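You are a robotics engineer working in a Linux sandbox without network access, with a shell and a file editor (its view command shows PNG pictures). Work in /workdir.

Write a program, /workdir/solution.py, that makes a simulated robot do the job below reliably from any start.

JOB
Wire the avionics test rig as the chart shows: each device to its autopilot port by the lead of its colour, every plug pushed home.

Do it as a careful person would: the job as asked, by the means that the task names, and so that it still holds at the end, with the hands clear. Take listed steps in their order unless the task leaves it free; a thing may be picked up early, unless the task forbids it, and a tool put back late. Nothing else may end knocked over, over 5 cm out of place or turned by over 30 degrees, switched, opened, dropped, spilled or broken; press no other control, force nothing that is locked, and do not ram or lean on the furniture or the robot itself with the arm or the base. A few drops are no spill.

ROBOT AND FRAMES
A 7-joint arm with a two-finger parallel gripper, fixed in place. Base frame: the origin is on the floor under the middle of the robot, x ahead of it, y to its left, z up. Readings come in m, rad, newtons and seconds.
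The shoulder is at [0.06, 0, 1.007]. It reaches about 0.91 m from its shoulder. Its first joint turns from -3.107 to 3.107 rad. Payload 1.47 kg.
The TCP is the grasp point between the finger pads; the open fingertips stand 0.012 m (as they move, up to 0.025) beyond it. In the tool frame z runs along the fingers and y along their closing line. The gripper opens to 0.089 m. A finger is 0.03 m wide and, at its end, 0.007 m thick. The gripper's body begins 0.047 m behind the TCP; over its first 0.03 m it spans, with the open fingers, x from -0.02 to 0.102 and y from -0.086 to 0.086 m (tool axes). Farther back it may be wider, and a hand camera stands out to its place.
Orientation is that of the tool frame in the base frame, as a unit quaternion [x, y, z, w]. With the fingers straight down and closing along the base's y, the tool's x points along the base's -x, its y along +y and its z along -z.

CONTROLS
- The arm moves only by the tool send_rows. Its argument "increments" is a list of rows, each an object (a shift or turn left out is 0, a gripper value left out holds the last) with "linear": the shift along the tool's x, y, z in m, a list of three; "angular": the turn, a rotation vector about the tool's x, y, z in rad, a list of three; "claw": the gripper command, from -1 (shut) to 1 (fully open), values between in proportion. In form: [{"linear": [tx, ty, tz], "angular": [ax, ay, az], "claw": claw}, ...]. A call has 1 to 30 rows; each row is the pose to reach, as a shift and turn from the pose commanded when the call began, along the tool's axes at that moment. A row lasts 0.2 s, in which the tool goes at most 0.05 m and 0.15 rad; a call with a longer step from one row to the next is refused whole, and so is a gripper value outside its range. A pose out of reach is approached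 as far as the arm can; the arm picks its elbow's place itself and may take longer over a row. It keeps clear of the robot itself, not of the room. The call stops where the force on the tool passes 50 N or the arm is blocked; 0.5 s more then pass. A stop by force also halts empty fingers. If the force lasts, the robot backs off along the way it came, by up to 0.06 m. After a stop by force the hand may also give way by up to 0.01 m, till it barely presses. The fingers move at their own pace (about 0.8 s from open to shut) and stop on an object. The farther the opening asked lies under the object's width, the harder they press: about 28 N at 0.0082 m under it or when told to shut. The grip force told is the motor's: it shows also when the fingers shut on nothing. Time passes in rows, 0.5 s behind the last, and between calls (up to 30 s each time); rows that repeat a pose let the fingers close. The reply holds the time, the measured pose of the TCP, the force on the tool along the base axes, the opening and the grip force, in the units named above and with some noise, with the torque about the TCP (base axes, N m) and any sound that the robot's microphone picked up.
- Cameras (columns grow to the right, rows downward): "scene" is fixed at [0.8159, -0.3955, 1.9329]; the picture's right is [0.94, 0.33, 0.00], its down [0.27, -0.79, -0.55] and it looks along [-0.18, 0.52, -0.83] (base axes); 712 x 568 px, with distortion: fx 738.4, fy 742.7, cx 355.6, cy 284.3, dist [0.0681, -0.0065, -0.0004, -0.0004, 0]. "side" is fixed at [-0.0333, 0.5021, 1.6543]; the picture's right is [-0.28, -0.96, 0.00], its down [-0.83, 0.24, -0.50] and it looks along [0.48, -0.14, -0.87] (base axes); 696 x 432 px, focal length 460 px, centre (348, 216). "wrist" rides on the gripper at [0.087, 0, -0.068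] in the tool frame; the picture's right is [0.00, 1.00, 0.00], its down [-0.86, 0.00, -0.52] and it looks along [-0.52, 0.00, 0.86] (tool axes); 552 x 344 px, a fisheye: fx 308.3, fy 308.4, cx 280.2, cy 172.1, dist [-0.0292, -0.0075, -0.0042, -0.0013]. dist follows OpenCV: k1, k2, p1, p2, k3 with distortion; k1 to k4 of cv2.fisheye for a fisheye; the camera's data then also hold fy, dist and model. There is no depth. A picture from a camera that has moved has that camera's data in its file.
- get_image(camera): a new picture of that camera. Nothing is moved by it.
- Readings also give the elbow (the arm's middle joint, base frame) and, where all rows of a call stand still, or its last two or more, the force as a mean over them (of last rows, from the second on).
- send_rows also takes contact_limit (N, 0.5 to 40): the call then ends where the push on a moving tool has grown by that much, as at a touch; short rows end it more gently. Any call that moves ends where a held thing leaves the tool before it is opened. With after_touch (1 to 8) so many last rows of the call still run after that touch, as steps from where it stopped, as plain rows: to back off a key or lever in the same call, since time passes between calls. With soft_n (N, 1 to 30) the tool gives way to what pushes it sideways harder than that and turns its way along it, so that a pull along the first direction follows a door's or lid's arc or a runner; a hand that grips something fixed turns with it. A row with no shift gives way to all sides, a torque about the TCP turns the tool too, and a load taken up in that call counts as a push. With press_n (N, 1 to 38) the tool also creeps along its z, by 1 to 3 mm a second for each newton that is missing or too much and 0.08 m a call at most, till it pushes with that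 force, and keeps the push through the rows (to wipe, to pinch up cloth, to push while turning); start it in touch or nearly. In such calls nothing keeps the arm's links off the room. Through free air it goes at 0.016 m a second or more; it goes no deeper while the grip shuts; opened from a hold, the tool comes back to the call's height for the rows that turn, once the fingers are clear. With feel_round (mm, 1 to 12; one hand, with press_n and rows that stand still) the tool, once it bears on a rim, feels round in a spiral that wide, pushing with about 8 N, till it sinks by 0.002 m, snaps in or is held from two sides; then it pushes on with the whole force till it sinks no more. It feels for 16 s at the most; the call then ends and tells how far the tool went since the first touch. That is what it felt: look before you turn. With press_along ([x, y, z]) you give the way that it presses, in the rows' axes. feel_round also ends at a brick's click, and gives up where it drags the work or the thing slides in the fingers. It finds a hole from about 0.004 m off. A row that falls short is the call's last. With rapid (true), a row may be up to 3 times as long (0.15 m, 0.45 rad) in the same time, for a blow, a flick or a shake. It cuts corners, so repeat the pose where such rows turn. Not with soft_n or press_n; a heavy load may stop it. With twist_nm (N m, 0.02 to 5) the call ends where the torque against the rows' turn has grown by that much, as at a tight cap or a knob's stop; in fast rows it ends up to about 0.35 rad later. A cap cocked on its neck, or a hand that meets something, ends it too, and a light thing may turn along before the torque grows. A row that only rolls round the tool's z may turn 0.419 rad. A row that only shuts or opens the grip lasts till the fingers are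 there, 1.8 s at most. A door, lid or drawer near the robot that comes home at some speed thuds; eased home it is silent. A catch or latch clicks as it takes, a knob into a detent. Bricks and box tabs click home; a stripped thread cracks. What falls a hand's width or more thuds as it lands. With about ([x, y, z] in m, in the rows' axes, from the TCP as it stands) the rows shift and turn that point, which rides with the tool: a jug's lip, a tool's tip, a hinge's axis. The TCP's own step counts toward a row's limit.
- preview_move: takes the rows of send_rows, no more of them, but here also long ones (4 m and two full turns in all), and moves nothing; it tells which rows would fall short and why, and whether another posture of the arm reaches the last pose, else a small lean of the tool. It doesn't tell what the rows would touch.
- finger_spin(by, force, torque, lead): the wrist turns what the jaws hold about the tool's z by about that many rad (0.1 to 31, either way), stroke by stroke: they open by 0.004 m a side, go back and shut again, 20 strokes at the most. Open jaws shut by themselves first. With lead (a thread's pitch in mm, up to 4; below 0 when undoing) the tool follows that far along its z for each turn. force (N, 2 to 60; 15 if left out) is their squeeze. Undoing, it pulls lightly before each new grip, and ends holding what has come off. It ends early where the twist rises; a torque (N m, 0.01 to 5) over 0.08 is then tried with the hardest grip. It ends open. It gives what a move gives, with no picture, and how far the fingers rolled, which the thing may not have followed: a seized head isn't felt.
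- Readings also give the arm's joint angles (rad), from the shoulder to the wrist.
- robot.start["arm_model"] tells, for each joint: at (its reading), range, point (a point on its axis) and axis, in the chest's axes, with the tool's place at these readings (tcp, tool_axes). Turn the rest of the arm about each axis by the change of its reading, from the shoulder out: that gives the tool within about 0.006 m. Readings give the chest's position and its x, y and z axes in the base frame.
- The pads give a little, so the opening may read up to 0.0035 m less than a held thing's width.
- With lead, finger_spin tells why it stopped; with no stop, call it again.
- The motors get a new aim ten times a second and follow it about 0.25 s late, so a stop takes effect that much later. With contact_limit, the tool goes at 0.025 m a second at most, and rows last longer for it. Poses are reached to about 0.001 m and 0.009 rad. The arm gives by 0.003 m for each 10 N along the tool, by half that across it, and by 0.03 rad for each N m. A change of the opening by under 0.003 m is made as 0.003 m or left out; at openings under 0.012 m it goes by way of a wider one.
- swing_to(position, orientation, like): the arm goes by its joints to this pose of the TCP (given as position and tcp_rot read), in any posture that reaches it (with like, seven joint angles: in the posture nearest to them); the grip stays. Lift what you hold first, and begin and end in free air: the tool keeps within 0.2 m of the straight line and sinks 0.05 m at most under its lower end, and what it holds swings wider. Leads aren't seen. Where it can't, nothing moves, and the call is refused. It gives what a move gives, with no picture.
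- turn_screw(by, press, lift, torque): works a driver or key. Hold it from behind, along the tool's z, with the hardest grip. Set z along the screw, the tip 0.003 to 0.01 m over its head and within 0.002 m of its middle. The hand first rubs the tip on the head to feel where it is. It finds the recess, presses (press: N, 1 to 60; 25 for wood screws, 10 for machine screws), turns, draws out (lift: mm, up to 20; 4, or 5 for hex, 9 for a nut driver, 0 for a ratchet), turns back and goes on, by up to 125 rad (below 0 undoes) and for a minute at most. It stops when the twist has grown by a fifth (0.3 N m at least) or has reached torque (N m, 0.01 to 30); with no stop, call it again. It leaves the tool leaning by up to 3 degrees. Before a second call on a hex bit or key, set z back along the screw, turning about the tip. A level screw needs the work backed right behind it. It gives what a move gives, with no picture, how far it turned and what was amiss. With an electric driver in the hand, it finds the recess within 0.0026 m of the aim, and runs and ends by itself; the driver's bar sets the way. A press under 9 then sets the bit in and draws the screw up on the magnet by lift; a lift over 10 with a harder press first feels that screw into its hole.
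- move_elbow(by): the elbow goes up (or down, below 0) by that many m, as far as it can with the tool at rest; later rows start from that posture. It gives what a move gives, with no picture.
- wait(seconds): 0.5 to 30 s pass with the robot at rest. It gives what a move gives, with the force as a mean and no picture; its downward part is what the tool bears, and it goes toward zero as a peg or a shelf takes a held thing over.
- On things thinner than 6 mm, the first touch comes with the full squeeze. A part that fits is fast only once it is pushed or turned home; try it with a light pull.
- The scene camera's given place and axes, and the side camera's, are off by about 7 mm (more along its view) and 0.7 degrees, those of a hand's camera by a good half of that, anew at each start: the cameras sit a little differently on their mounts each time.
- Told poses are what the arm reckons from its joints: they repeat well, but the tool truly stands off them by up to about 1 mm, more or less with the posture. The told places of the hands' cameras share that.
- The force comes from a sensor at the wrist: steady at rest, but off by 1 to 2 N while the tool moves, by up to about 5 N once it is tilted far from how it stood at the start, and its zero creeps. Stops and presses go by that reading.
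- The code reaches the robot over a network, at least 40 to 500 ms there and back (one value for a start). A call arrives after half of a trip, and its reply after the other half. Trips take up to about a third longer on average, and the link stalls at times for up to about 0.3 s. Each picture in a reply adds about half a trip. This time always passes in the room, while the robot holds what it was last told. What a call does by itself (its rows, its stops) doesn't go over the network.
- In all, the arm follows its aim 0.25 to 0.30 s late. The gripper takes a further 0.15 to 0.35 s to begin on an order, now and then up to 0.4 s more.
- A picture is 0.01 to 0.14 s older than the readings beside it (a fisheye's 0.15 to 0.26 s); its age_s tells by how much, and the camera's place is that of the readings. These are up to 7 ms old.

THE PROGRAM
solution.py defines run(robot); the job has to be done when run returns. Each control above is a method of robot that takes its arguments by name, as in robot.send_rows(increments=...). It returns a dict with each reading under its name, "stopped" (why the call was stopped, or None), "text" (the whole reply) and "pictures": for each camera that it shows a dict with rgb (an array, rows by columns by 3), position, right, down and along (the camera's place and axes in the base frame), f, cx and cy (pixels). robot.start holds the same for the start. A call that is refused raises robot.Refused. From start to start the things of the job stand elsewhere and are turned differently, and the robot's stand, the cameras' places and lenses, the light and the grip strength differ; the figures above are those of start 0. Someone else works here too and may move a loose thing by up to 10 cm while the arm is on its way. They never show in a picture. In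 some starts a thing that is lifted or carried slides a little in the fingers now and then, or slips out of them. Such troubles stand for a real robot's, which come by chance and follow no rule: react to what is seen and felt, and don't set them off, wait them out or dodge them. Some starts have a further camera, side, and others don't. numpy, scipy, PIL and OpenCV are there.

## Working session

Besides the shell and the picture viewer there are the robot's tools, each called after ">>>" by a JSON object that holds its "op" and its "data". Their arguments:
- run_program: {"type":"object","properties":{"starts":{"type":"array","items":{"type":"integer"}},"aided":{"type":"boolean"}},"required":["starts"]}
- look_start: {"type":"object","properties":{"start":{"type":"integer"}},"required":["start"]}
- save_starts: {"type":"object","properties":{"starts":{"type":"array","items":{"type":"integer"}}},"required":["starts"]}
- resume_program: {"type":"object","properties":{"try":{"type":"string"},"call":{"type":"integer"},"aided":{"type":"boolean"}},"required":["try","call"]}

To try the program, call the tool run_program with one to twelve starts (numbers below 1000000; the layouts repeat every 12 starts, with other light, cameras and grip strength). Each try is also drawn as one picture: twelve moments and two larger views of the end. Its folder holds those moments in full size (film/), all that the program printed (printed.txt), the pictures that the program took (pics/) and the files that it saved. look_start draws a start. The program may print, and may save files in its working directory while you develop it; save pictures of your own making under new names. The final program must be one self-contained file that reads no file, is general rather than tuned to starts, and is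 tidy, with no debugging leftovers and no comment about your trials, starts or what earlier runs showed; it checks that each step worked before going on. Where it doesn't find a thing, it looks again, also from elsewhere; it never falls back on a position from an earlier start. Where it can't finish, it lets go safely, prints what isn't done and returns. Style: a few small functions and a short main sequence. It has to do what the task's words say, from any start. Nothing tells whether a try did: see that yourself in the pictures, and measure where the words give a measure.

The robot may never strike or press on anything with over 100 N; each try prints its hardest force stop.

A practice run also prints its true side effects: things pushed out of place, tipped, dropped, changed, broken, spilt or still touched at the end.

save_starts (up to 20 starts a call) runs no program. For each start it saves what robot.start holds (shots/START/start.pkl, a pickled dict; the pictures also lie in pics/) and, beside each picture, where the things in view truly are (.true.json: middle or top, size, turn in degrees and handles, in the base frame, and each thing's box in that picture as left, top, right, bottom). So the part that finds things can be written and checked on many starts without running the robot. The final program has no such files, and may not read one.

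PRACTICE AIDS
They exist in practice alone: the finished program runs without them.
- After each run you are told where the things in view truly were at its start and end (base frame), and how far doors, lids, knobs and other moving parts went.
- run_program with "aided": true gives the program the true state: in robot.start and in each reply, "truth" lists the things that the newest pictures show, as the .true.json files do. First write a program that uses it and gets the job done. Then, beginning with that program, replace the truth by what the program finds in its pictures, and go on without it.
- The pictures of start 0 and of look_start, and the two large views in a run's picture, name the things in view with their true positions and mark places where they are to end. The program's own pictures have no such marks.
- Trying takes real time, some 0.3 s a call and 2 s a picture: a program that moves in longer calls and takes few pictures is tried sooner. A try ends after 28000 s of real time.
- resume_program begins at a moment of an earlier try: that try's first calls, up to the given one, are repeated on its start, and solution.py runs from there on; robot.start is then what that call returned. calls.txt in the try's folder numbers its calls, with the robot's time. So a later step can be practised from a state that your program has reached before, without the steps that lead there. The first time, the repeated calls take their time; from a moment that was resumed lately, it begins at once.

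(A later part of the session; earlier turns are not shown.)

View /workdir/tmp/a.png

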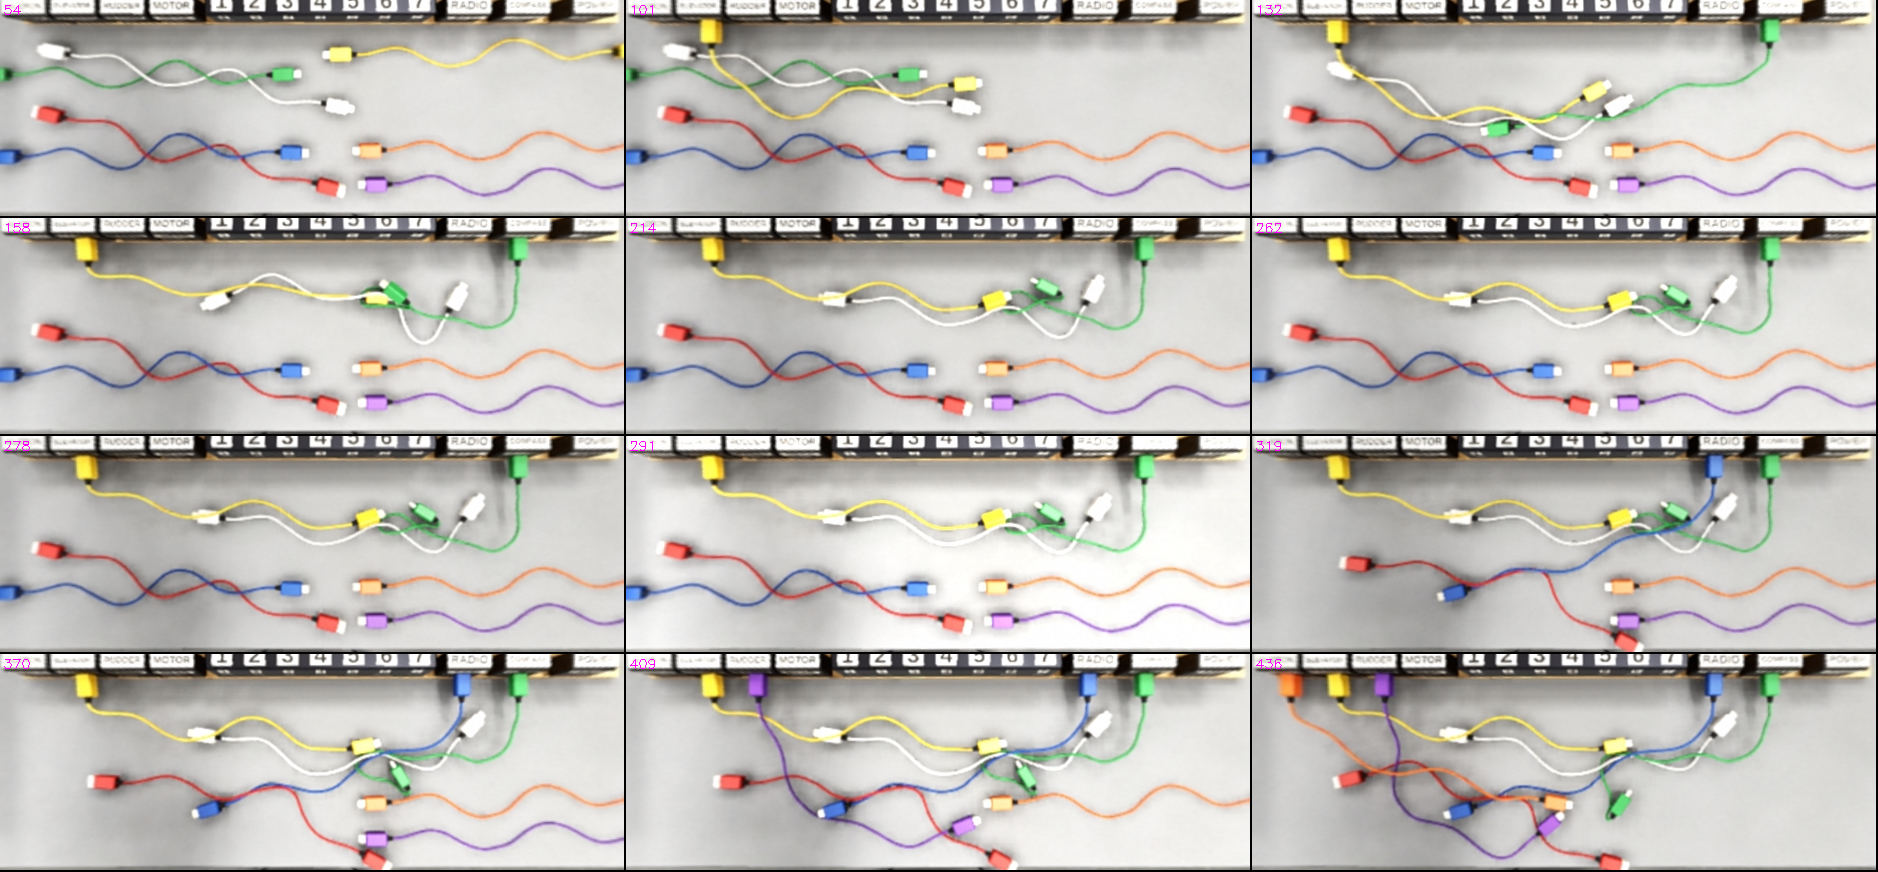

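View /workdir/tmp/b.png

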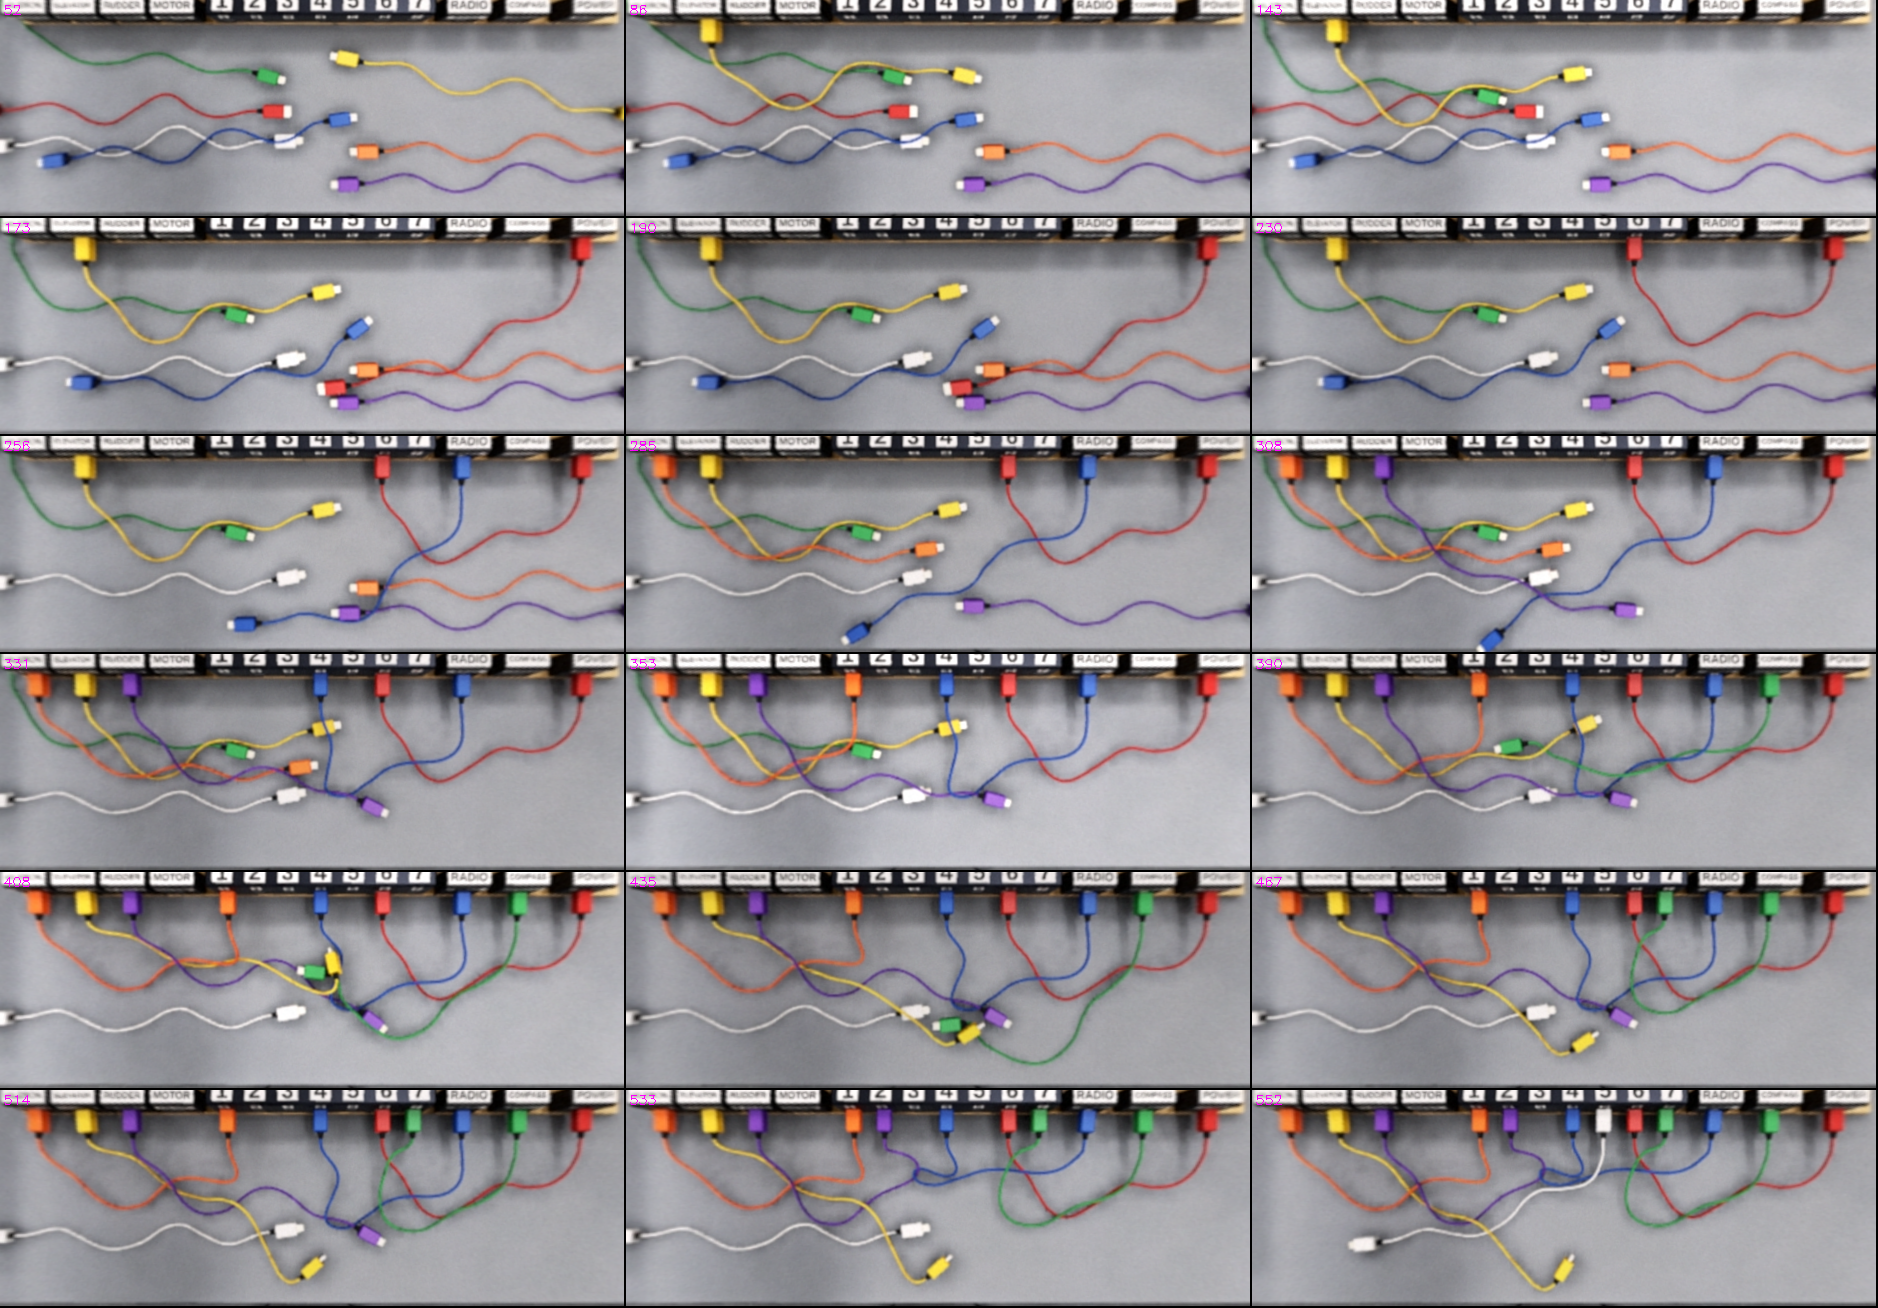

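```bash
cd /workdir; sed -n 1,430p dev/sol.py
```

```text
"""Wires the avionics test rig: each device to its autopilot port by the lead of its colour.

All planning is in the rig's frame: the origin is on the table under the mouth of port 4, x points
into the rig, y to the left and z up. A hand pose is (x, y, z, yaw, tilt); yaw is the way a held
plug points, and the fingers are tilted that way.
"""
from collections import namedtuple
from contextlib import suppress
from functools import lru_cache

import cv2
import numpy as np
from numpy.lib.stride_tricks import sliding_window_view
from scipy.ndimage import gaussian_filter1d
from scipy.optimize import differential_evolution, least_squares
from scipy.spatial.transform import Rotation

DEG = np.pi / 180
CHART = {"orange": ("AILERON", "1"), "yellow": ("ELEVATOR", "3"), "purple": ("RUDDER", "2"),
         "white": ("MOTOR", "5"), "blue": ("RADIO", "4"), "green": ("COMPASS", "7"), "red": ("POWER", "6")}
HUES = {"red": 358, "orange": 24, "yellow": 54, "green": 138, "blue": 215, "purple": 275}

# The rig, the leads and the fingers, in m.
DEVICES = {"AILERON": 0.33, "ELEVATOR": 0.275, "RUDDER": 0.22, "MOTOR": 0.165,
           "RADIO": -0.165, "COMPASS": -0.23, "POWER": -0.305}
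PORTS = {str(n): 0.036 * (4 - n) for n in range(1, 8)}
SOCKETS = {**DEVICES, **PORTS}
LABELS = [((0.0125, y, 0.0503), (0.0083, 0.024)) for y in DEVICES.values()] + \
         [((0.0168, y, 0.0553), (0.0115, 0.0115)) for y in PORTS.values()]
RIG_BOXES = [((-0.005, -0.385, 0), (0.2, 0.385, 0.009)), ((-0.001, -0.335, 0), (0.2, 0.36, 0.057))]
TABLE_HEIGHT, HOLE_HEIGHT, WORK_DEPTH = 0.73, 0.031, 0.235
HALF_LENGTH, HALF_WIDTH, PLUG_AXIS, TIP_LENGTH = 0.013, 0.008, 0.0065, 0.009
FINGER_LENGTH, FINGER_HALF_WIDTH, FULL_OPENING = 0.025, 0.015, 0.0889
NOSE, LEAD_LENGTH, CARRY_HEIGHT, REACH = HALF_LENGTH + TIP_LENGTH, 0.36, 0.052, 0.635
LOOK_TILT, FORWARD, UP = 15 * DEG, np.array([1, 0, 0, 0, 0]), np.array([0, 0, 1, 0, 0])
SIGHTINGS = [(-0.07, 0, 0.26, 0, 15), (-0.07, 0, 0.2, -25, 15), (-0.07, 0.22, 0.12, 0, 10), (-0.04, 0.1, 0.11, -90, 15),
             (-0.08, 0, 0.11, 0, 35), (-0.04, -0.1, 0.11, 90, 15), (-0.07, -0.2, 0.11, 0, 15)]
CELL, YAWS = 0.001, np.arange(-180, 180, 3) * DEG

Plug = namedtuple("Plug", "colour x y yaw score")
Grip = namedtuple("Grip", "plug pose")
Way = namedtuple("Way", "by_ends off")
PLUGGING_WAYS = [Way(False, 0), Way(False, -6)]
SHIFTING_WAYS = [Way(False, off) for off in (-13, 12, 18, 25)] + [Way(True, off) for off in range(-15, 16, 3)]


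class Failed(Exception):
    """A step did not work."""


class Caught(Failed):
    """A lead did not come along; its plug is best shifted before the next try."""


class NoseUp(Failed):
    """A plug pointed too far upward in the fingers; it is best taken with more tilt."""


def heading(yaw):
    return np.array([np.cos(yaw), np.sin(yaw), 0.0])


def spin(yaw):
    return Rotation.from_euler("z", yaw).as_matrix()


def wrap(angle):
    return (angle + np.pi) % (2 * np.pi) - np.pi


def grid(xs, ys, z):
    return np.stack(np.broadcast_arrays(xs[:, None], ys[None, :], z), -1)


STENCIL = grid(np.arange(-30, 31) * CELL, np.arange(-30, 31) * CELL, 0)


# ---------------------------------------------------------------- seeing

class View:
    """A picture with its camera placed in the rig's frame (x, y, z, yaw in the base frame)."""

    def __init__(self, picture, frame, mount=np.zeros(6)):
        self.picture = picture
        axes = Rotation.from_matrix(np.column_stack([picture[k] for k in ("right", "down", "along")]))
        self.place = spin(-frame[3]) @ (picture["position"] + axes.apply(mount[:3]) - frame[:3])
        self.axes = spin(-frame[3]) @ (axes * Rotation.from_rotvec(mount[3:])).as_matrix()

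    def project(self, points):
        p, q = self.picture, (np.asarray(points) - self.place) @ self.axes
        k = p.get("dist", np.zeros(5))
        off = np.hypot(q[..., 0], q[..., 1]) + 1e-12
        angle = np.minimum(np.arctan2(off, q[..., 2]), 1.3)
        if p.get("model") == "fisheye":
            radius = angle * np.polyval([k[3], k[2], k[1], k[0], 1], angle ** 2)
        else:
            r = np.tan(np.minimum(angle, 1.0))
            radius = r * np.polyval([k[4], k[1], k[0], 1], r ** 2)
        return q[..., :2] * (radius / off)[..., None] * (p["f"], p.get("fy", p["f"])) + (p["cx"], p["cy"])

    def sample(self, points):
        """The colours at a grid of points, and which of the points are in the picture."""
        rgb, uv = self.picture["rgb"], self.project(points).astype(np.float32)
        inside = ((uv > 1) & (uv < np.array(rgb.shape[1::-1]) - 2)).all(-1)
        return cv2.remap(rgb.astype(np.float32), uv[..., 0], uv[..., 1], cv2.INTER_LINEAR), inside

    def hidden(self, points, boxes):
        """Which points lie in or behind one of the boxes."""
        hit, ray = np.zeros(points.shape[:-1], bool), points - self.place + 1e-9
        for box in boxes:
            a, b = ((np.array(corner) - self.place) / ray for corner in box)
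            hit |= np.minimum(a, b).max(-1) < np.minimum(np.maximum(a, b).min(-1), 1)
        return hit


def label_pattern(step):
    """Weights for the row of white labels on their dark boxes, and the part of the pattern that counts."""
    fine = grid(np.arange(-0.009, 0.045, CELL), np.arange(-0.345, 0.366, CELL), 0)
    white, known = np.zeros(fine.shape[:2]), abs(fine[..., 1]) < 0.13
    for centre, half in LABELS:
        gap = abs(fine[..., :2] - centre[:2]) - half
        white[gap.max(-1) < 0] = 1
        known |= (gap[..., 1] < 0.005) & (fine[..., 0] < 0.026)
    return [cv2.resize(np.float32(a), None, fx=CELL / step, fy=CELL / step, interpolation=cv2.INTER_AREA)
            for a in ((white - white[known].mean()) * known, known)]


def match_rig(picture, frame, yaws, xs, ys, step):
    """Searches for the row of labels; gives the likely frames of the rig with their scores, the best first."""
    (pattern, known), view, matches = label_pattern(step), View(picture, frame), []
    for yaw in yaws:
        points = grid(np.arange(*xs, step), np.arange(*ys, step), 0.052) @ spin(yaw).T
        spots = cv2.morphologyEx(view.sample(points)[0].min(2), cv2.MORPH_TOPHAT, np.ones((1, int(0.066 / step))))
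        mean, square = (cv2.matchTemplate(a, known, cv2.TM_CCORR) / known.sum() for a in (spots, spots ** 2))
        score = cv2.matchTemplate(spots, pattern, cv2.TM_CCORR) / np.sqrt(
            (square - mean ** 2 + 200) * known.sum() * (pattern ** 2).sum())
        for _ in range(3):
            i, j = np.unravel_index(score.argmax(), score.shape)
            origin = points[i, j] + spin(yaw) @ (0.008, 0.344, -0.052)
            matches.append((score[i, j], np.r_[frame[:3] + spin(frame[3]) @ origin, frame[3] + yaw]))
            cv2.circle(score, (int(j), int(i)), int(0.08 / step), 0, -1)
    kept = []
    for score, found in sorted(matches, key=lambda match: -match[0]):
        if all(np.linalg.norm(found - other) > 0.08 for _, other in kept):
            kept.append((score, found))
    return kept


def find_label(view, centre, half, slack, step=0.0002):
    """The pixel of a label's middle, from its four edges; None where it is not plainly seen."""
    spans = [np.arange(-h - slack - 0.002, h + slack + 0.002, step) for h in half]
    rgb, inside = view.sample(grid(*spans, 0) + centre)
    ray = view.place - centre
    if not inside.all() or ray[2] / (ray @ ray) < 2.5:
        return None
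    found, shifts = np.array(centre), np.arange(-slack, slack, 0.00005)
    for axis in (0, 1):
        band = np.compress(abs(spans[1 - axis]) < 0.8 * half[1 - axis], rgb.min(2), 1 - axis)
        profile = np.percentile(band, 80, 1 - axis)
        slope = gaussian_filter1d(profile / profile.max(), 3, order=1) / step
        rise, fall = (side * np.interp(shifts - side * half[axis], spans[axis], slope) for side in (1, -1))
        best = np.argmax(rise + fall)
        if min(rise[best], fall[best]) < 100 or best in (0, len(shifts) - 1):
            return None
        found[axis] += shifts[best]
    return view.project(found)


def fit_rig(pictures, frame, mount, spread, slack):
    """Refines the rig's frame and the camera's mount, within their spread, so that the labels fit."""
    start = state = np.r_[frame, mount]
    for slack in (slack, 0.002):
        seen = []
        for picture in pictures:
            view = View(picture, state[:4], state[4:])
            pairs = [(centre, find_label(view, centre, half, slack)) for centre, half in LABELS]
            pairs = [pair for pair in pairs if pair[1] is not None]
            if pairs:
                seen.append((picture, *map(np.array, zip(*pairs))))
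        if len(seen) < len(pictures):
            raise Failed("the rig's labels are not where they were")

        def misfit(change):
            s = start + change * spread
            errors = [View(picture, s[:4], s[4:]).project(centres) - pixels for picture, centres, pixels in seen]
            return np.r_[np.concatenate(errors).ravel() / 0.4, change]

        state = start + least_squares(misfit, (state - start) / spread, loss="soft_l1").x * spread
    return state[:4], state[4:]


def colour_maps(view, points, boxes):
    """For a grid of points: how much each looks like each lead's colour, and like black."""
    rgb, seen = view.sample(points)
    seen &= ~view.hidden(points, boxes)
    table = np.percentile(rgb[seen & (points[..., 0] > -WORK_DEPTH)], 60, axis=0).astype(np.float32)
    hue, saturation, value = cv2.split(cv2.cvtColor(rgb / table, cv2.COLOR_RGB2HSV))
    vivid = np.clip((saturation - 0.2) / 0.2, 0, 1) * (value > 0.4) * seen
    nearest = np.argmin([abs(wrap((hue - h) * DEG)) for h in HUES.values()], 0)
    maps = {colour: vivid * (nearest == n) for n, colour in enumerate(HUES)}
    grey = np.where(seen & (value > 0.7) & (saturation < 0.2), 100 * (rgb / table).min(2), 100)
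    ground = cv2.medianBlur(np.uint8(grey.clip(0, 255)), 61).astype(np.float32)
    headroom = np.clip(0.7 * (25500 / table.max() - ground), 4, 25)
    maps["white"] = np.clip((grey - ground) / headroom, 0, 1) * (grey != 100) * (value > 0.9)
    maps["black"] = np.clip((0.65 - value) / 0.35, 0, 1) * seen
    return maps


def patch(points, x, y, yaw, along, across):
    """How much of each grid cell lies in a rectangle, given by its spans along and across a heading."""
    u, v, _ = np.moveaxis((points - (x, y, 0)) @ spin(yaw), -1, 0)
    margin = np.minimum(np.minimum(u - along[0], along[1] - u), np.minimum(v - across[0], across[1] - v))
    return np.clip(margin / CELL + 0.5, 0, 1)


@lru_cache(None)
def plug_patterns(colour):
    """For each yaw, weights for the maps of the colour, white and black: a plug's body, pale tip and strain relief."""
    length, width, patterns = HALF_LENGTH, HALF_WIDTH, []
    for yaw in YAWS:
        body, around, tip, relief = (patch(STENCIL, 0, 0, yaw, along, (-side, side)) for along, side in (
            ((-length, length), width), ((-length - 0.005, length + 0.005), width + 0.005),
            ((length, length + TIP_LENGTH), 0.005), ((-length - 0.006, -length), 0.003)))
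        around = (around - body) * (1 - tip * (colour == "white"))
        body, around, tip, relief = (a / a.sum() for a in (body, around, tip, relief))
        patterns.append(np.stack([body - 0.8 * around, 0.25 * tip, 0.4 * (relief - tip)]).ravel())
    return np.float32(patterns)


def find_plugs(maps, points, colour):
    """The plugs of one colour in the maps, the plainest first."""
    layers = np.pad(np.float32([maps[colour], maps["white"], maps["black"]]), ((0, 0), (38, 38), (38, 38)))
    mass, plugs = cv2.GaussianBlur(np.float32(maps[colour]), (0, 0), 5), []
    while mass.max() > 0.35 and len(plugs) < 25:
        i, j = np.unravel_index(mass.argmax(), mass.shape)
        windows = sliding_window_view(layers[:, i:i + 77, j:j + 77], (3, 61, 61)).reshape(17 * 17, -1)
        scores = plug_patterns(colour) @ windows.T
        n, di, dj = np.unravel_index(scores.argmax(), (len(YAWS), 17, 17))
        x, y = points[i, j, :2] + (np.array([di, dj]) - 8) * CELL
        plugs.append(Plug(colour, x, y, YAWS[n], scores.max()))
        cv2.circle(mass, (int(j), int(i)), 20, 0, -1)
    return distinct(plugs)


def distinct(plugs):
    """The plain ones of the plugs, each only once."""
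    kept = []
    for plug in sorted(plugs, key=lambda p: -p.score):
        new = all(k.colour != plug.colour or apart(k, plug) > 0.02 for k in kept)
        if new and plug.score > 0.8 and plug.x > -WORK_DEPTH - 0.015:
            kept.append(plug)
    return kept


def apart(a, b):
    return np.hypot(a.x - b.x, a.y - b.y)


def plug_edges(colour):
    """For each edge of a plug seen from the front: points just outside it, just inside it, and amid its part."""
    side, top = (7.3, 3.1) if colour == "red" else (4.77, 1.7)
    tip, body = (17, 0, top), (-4, 0, 6.5)
    edges = [((u, -v, w), (u, v, w), (out, 0, 0), part) for u, v, w, out, part in (
        (22.4, 3, top, 1, tip), (22.4, 3, -top, 1, tip), (13, 3, top, -1, tip), (-11.7, 5.5, 6.5, -1, body),
        (-21.7, 1, 1, -1, (-19.5, 0, 1)))]
    edges += [((u, out * v, w), (u + 4.5, out * v, w), (0, out, 0), part) for out in (1, -1)
              for u, v, w, part in ((16.5, side, top, tip), (7, 8.1, 5, body))]
    return np.array([[np.linspace(a, b, 5) + 0.4 * np.array(out), np.linspace(a, b, 5) - 0.4 * np.array(out), [part] * 5]
                     for a, b, out, part in edges]) / 1000


def find_held_plug(view, colour, expected):
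    """The middle and the upward pitch of the plug in the fingers, from its edges; in doubt, it is held level."""
    edges = plug_edges(colour)

    def misfit(guesses):
        turns = Rotation.from_euler("y", -guesses[3:].T).as_matrix()
        points = np.einsum("nij,kj->nki", turns, edges.reshape(-1, 3)) + (expected + guesses[:3].T)[:, None]
        rgb = view.sample(points)[0].reshape(-1, *edges.shape)
        outside, inside = np.moveaxis(np.linalg.norm(rgb[:, :, :2] - rgb[:, :, 2:], axis=-1).mean(-1), -1, 0)
        contrast = np.log(20 + (outside - inside).clip(0))
        level = 1 / (1 + (guesses[2] / 0.0012) ** 2 + (guesses[3] / (1.5 * DEG)) ** 2)
        return -level - contrast[:, :2].max(1) - contrast[:, 2:].sum(1)

    bounds = [(-0.01, 0.01), (-0.003, 0.003), (-0.012, 0.018), (-20 * DEG, 30 * DEG)]
    best = differential_evolution(misfit, bounds, strategy="randtobest1bin", maxiter=70, popsize=80, tol=0, seed=0,
                                  polish=False, updating="deferred", vectorized=True).x
    return expected + best[:3], best[3]


def filled_sockets(view):
    """The sockets at whose mouth a plug of the right colour is seen."""
    points = grid(np.arange(-0.12, 0, CELL), np.arange(-0.35, 0.37, CELL), HOLE_HEIGHT + 0.006)
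    maps = colour_maps(view, points, [])
    return {socket for colour, pair in CHART.items() for socket in pair if np.average(
        maps[colour], weights=patch(points, 0, SOCKETS[socket], 0, (-0.016, -0.004), (-0.005, 0.005))) > 0.5}


class Table:
    """What one picture shows of the table: a map of each colour, and the loose plugs."""

    def __init__(self, view, xs, ys, seated):
        self.seated, self.points = set(seated), grid(np.arange(*xs, CELL), np.arange(*ys, CELL), PLUG_AXIS)
        sockets = [((-0.036, SOCKETS[s] - 0.011, 0.022), (0, SOCKETS[s] + 0.011, 0.039)) for s in seated]
        self.maps = colour_maps(view, self.points, RIG_BOXES + sockets)
        self.plugs = [plug for colour in CHART if not self.seated.issuperset(CHART[colour])
                      for plug in find_plugs(self.maps, self.points, colour)]

    def cells(self, points):
        index = np.rint((points[..., :2] - self.points[0, 0, :2]) / CELL).astype(int)
        return tuple(np.moveaxis(index.clip(0, np.array(self.points.shape[:2]) - 1), -1, 0))

    def clutter(self, plug, points):
        """What is at these points besides the plug's own lead: tall things, low things, hanging cords, any cords."""
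        x, y, cells = points[..., 0], points[..., 1], self.cells(points)
        low, tall = ((x > box[0][0]) & (y > box[0][1]) & (y < box[1][1]) for box in RIG_BOXES)
        for socket in self.seated:
            tall |= (x > -0.028) & (abs(y - SOCKETS[socket]) < HALF_WIDTH)
        for other in self.plugs:
            if other.colour != plug.colour or apart(other, plug) > 0.015:
                low |= patch(points, other.x, other.y, other.yaw, (-0.018, 0.023), (-HALF_WIDTH, HALF_WIDTH)) > 0
        cords = {colour: self.maps[colour][cells] > 0.6 for colour in CHART if colour != plug.colour}
        if "white" in cords:
            cords["white"] &= patch(points, plug.x, plug.y, plug.yaw, (0.009, 0.027), (-0.01, 0.01)) == 0
        hanging = [cord & (x > -0.085) for colour, cord in cords.items() if self.seated.intersection(CHART[colour])]
        return tall, low, np.any(hanging + [np.zeros_like(low)], 0), np.any(list(cords.values()), 0)

    def crowding(self, plug, yaw, doubt):
        """For each point, how crowded the plug would be if it lay about there at this yaw."""
        tall, low, hanging, cords = self.clutter(plug, self.points)
        barred = cv2.dilate(np.uint8(tall), np.ones((41, 41))) | (self.points[..., 0] < -WORK_DEPTH)
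        room, bed = (patch(STENCIL, 0, 0, yaw, (-0.026, 0.024), (-side, side)) for side in (0.024, 0.011))
        things = np.maximum(0.4 * barred, low | hanging)
        cost = cv2.filter2D(things, -1, room) + cv2.filter2D(0.5 * cords, -1, bed)
        return cv2.GaussianBlur(cost, (0, 0), doubt / CELL)

    def free_place(self, plug, x, y, yaw):
        """A free place for the plug near a point, which does not stretch a lead that is plugged in."""
        xs, ys = self.points[..., 0], self.points[..., 1]
        cost = self.crowding(plug, yaw, 0.005) + 400 * np.hypot(xs - x, ys - y)
        for socket in self.seated.intersection(CHART.get(plug.colour, ())):
            cost += 1e4 * (np.hypot(xs, ys - SOCKETS[socket]) - max(0.29, np.hypot(x, y - SOCKETS[socket]))).clip(0)
        return self.points[np.unravel_index(cost.argmin(), cost.shape)][:2]


# ---------------------------------------------------------------- moving

class Hand:
    """Moves the tool through poses given in the rig's frame."""

    def __init__(self, robot):
        self.robot, self.frame, self.mount, self.floor = robot, None, np.zeros(6), 0
        self.shoulder = np.array(robot.start["chest position"]) + (0.06, 0, 0)
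        self.sounds, self.snapped, self.pops = "", set(), 0
        self.read(robot.start)

    def read(self, reply, goal=None):
        """Takes in a reply, and keeps track of the pose that the arm was last told, which its rows start from."""
        self.reply, self.opening, stopped = reply, reply["gripper_width"], reply.get("stopped")
        position, turn = self.aim = np.array(reply["position"]), Rotation.from_quat(reply["tcp_rot"])
        self.sounds += str(reply.get("heard"))
        self.pops += str(reply.get("heard")).count("pop")
        if goal and not stopped:
            shift, twist = position - goal[0], (goal[1].inv() * turn).as_rotvec()
            if "out of reach" in reply["text"] and np.linalg.norm(shift) > 0.005:
                raise Failed("a pose is out of the arm's reach")
            if np.linalg.norm(shift) < 0.0015 and np.linalg.norm(twist) < 0.015:
                self.aim = goal[0] + 0.3 * shift, goal[1] * Rotation.from_rotvec(0.3 * twist)
        return stopped

    def to_base(self, pose):
        return (self.frame[:3] + spin(self.frame[3]) @ pose[:3],
                Rotation.from_euler("ZXY", [self.frame[3] + pose[3], np.pi, pose[4]]))

    def bearing(self, pose):
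        x, y, _ = self.to_base(pose)[0] - self.shoulder
        return np.arctan2(y, x)

    def unwound(self, pose):
        """The same pose, with its yaw inside the range of the wrist."""
        ahead = self.bearing(pose) - self.frame[3]
        return np.r_[pose[:3], ahead + wrap(pose[3] - ahead), pose[4]]

    @property
    def pose(self):
        x, y, z = (spin(-self.frame[3]) @ Rotation.from_quat(self.reply["tcp_rot"]).as_matrix()).T
        place = spin(-self.frame[3]) @ (self.reply["position"] - self.frame[:3])
        return self.unwound(np.r_[place, np.arctan2(y[0], -y[1]), np.arctan2(x[2], -z[2])])

    def stretch(self, pose):
        """How far the wrist's centre would be from the shoulder; the arm gives 0.649 m."""
        position, turn = self.to_base(pose)
        along = turn.apply((0, 0, 1))
        arm = position - 0.247 * along - self.shoulder
        return np.hypot(arm @ along, np.linalg.norm(np.cross(arm, along)) - 0.076)

    def swing(self, *pose):
        """Goes to a pose in free air, with the elbow up."""
        position, turn = self.to_base(pose)
        bearing = self.bearing(pose)
        like = [bearing, 0.1, 0, 2.1, 0, 0.8, wrap(bearing - self.frame[3] - pose[3])]
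        self.read(self.robot.swing_to(position=position.tolist(), orientation=turn.as_quat().tolist(), like=like))

    def go(self, *poses, opening=None, step=0.04, rest=0, **limits):
        """Goes straight from pose to pose; tells whether a touch stopped it on the way."""
        path = [self.pose]
        for pose in map(self.unwound, poses):
            gap = pose - path[-1]
            count = int(max(np.linalg.norm(gap[:3]) / step, np.linalg.norm(gap[3:]) / 0.12)) + 1
            path += list(np.linspace(path[-1], pose, count + 1)[1:])
        path = [self.to_base(pose) for pose in path[1:] + path[-1:] * rest]
        claw = {} if opening is None else {"claw": 2 * opening / FULL_OPENING - 1}
        while path:
            part, back = path[:30], self.aim[1].inv()
            rows = [{"linear": back.apply(position - self.aim[0]).tolist(),
                     "angular": (back * turn).as_rotvec().tolist(), **claw} for position, turn in part]
            stopped = self.read(self.robot.send_rows(increments=rows, **limits), part[-1])
            if not stopped:
                path = path[30:]
            elif "left the tool" not in stopped:
                return True
            elif self.opening < 0.01:
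                raise Failed("the plug has slipped out of the fingers")
            else:
                path = path[np.argmin([np.linalg.norm(position - self.aim[0]) for position, _ in part]):]
        return False

    def jaws(self, opening):
        """Opens or shuts the fingers; gives the opening that they reach."""
        for _ in range(2):
```

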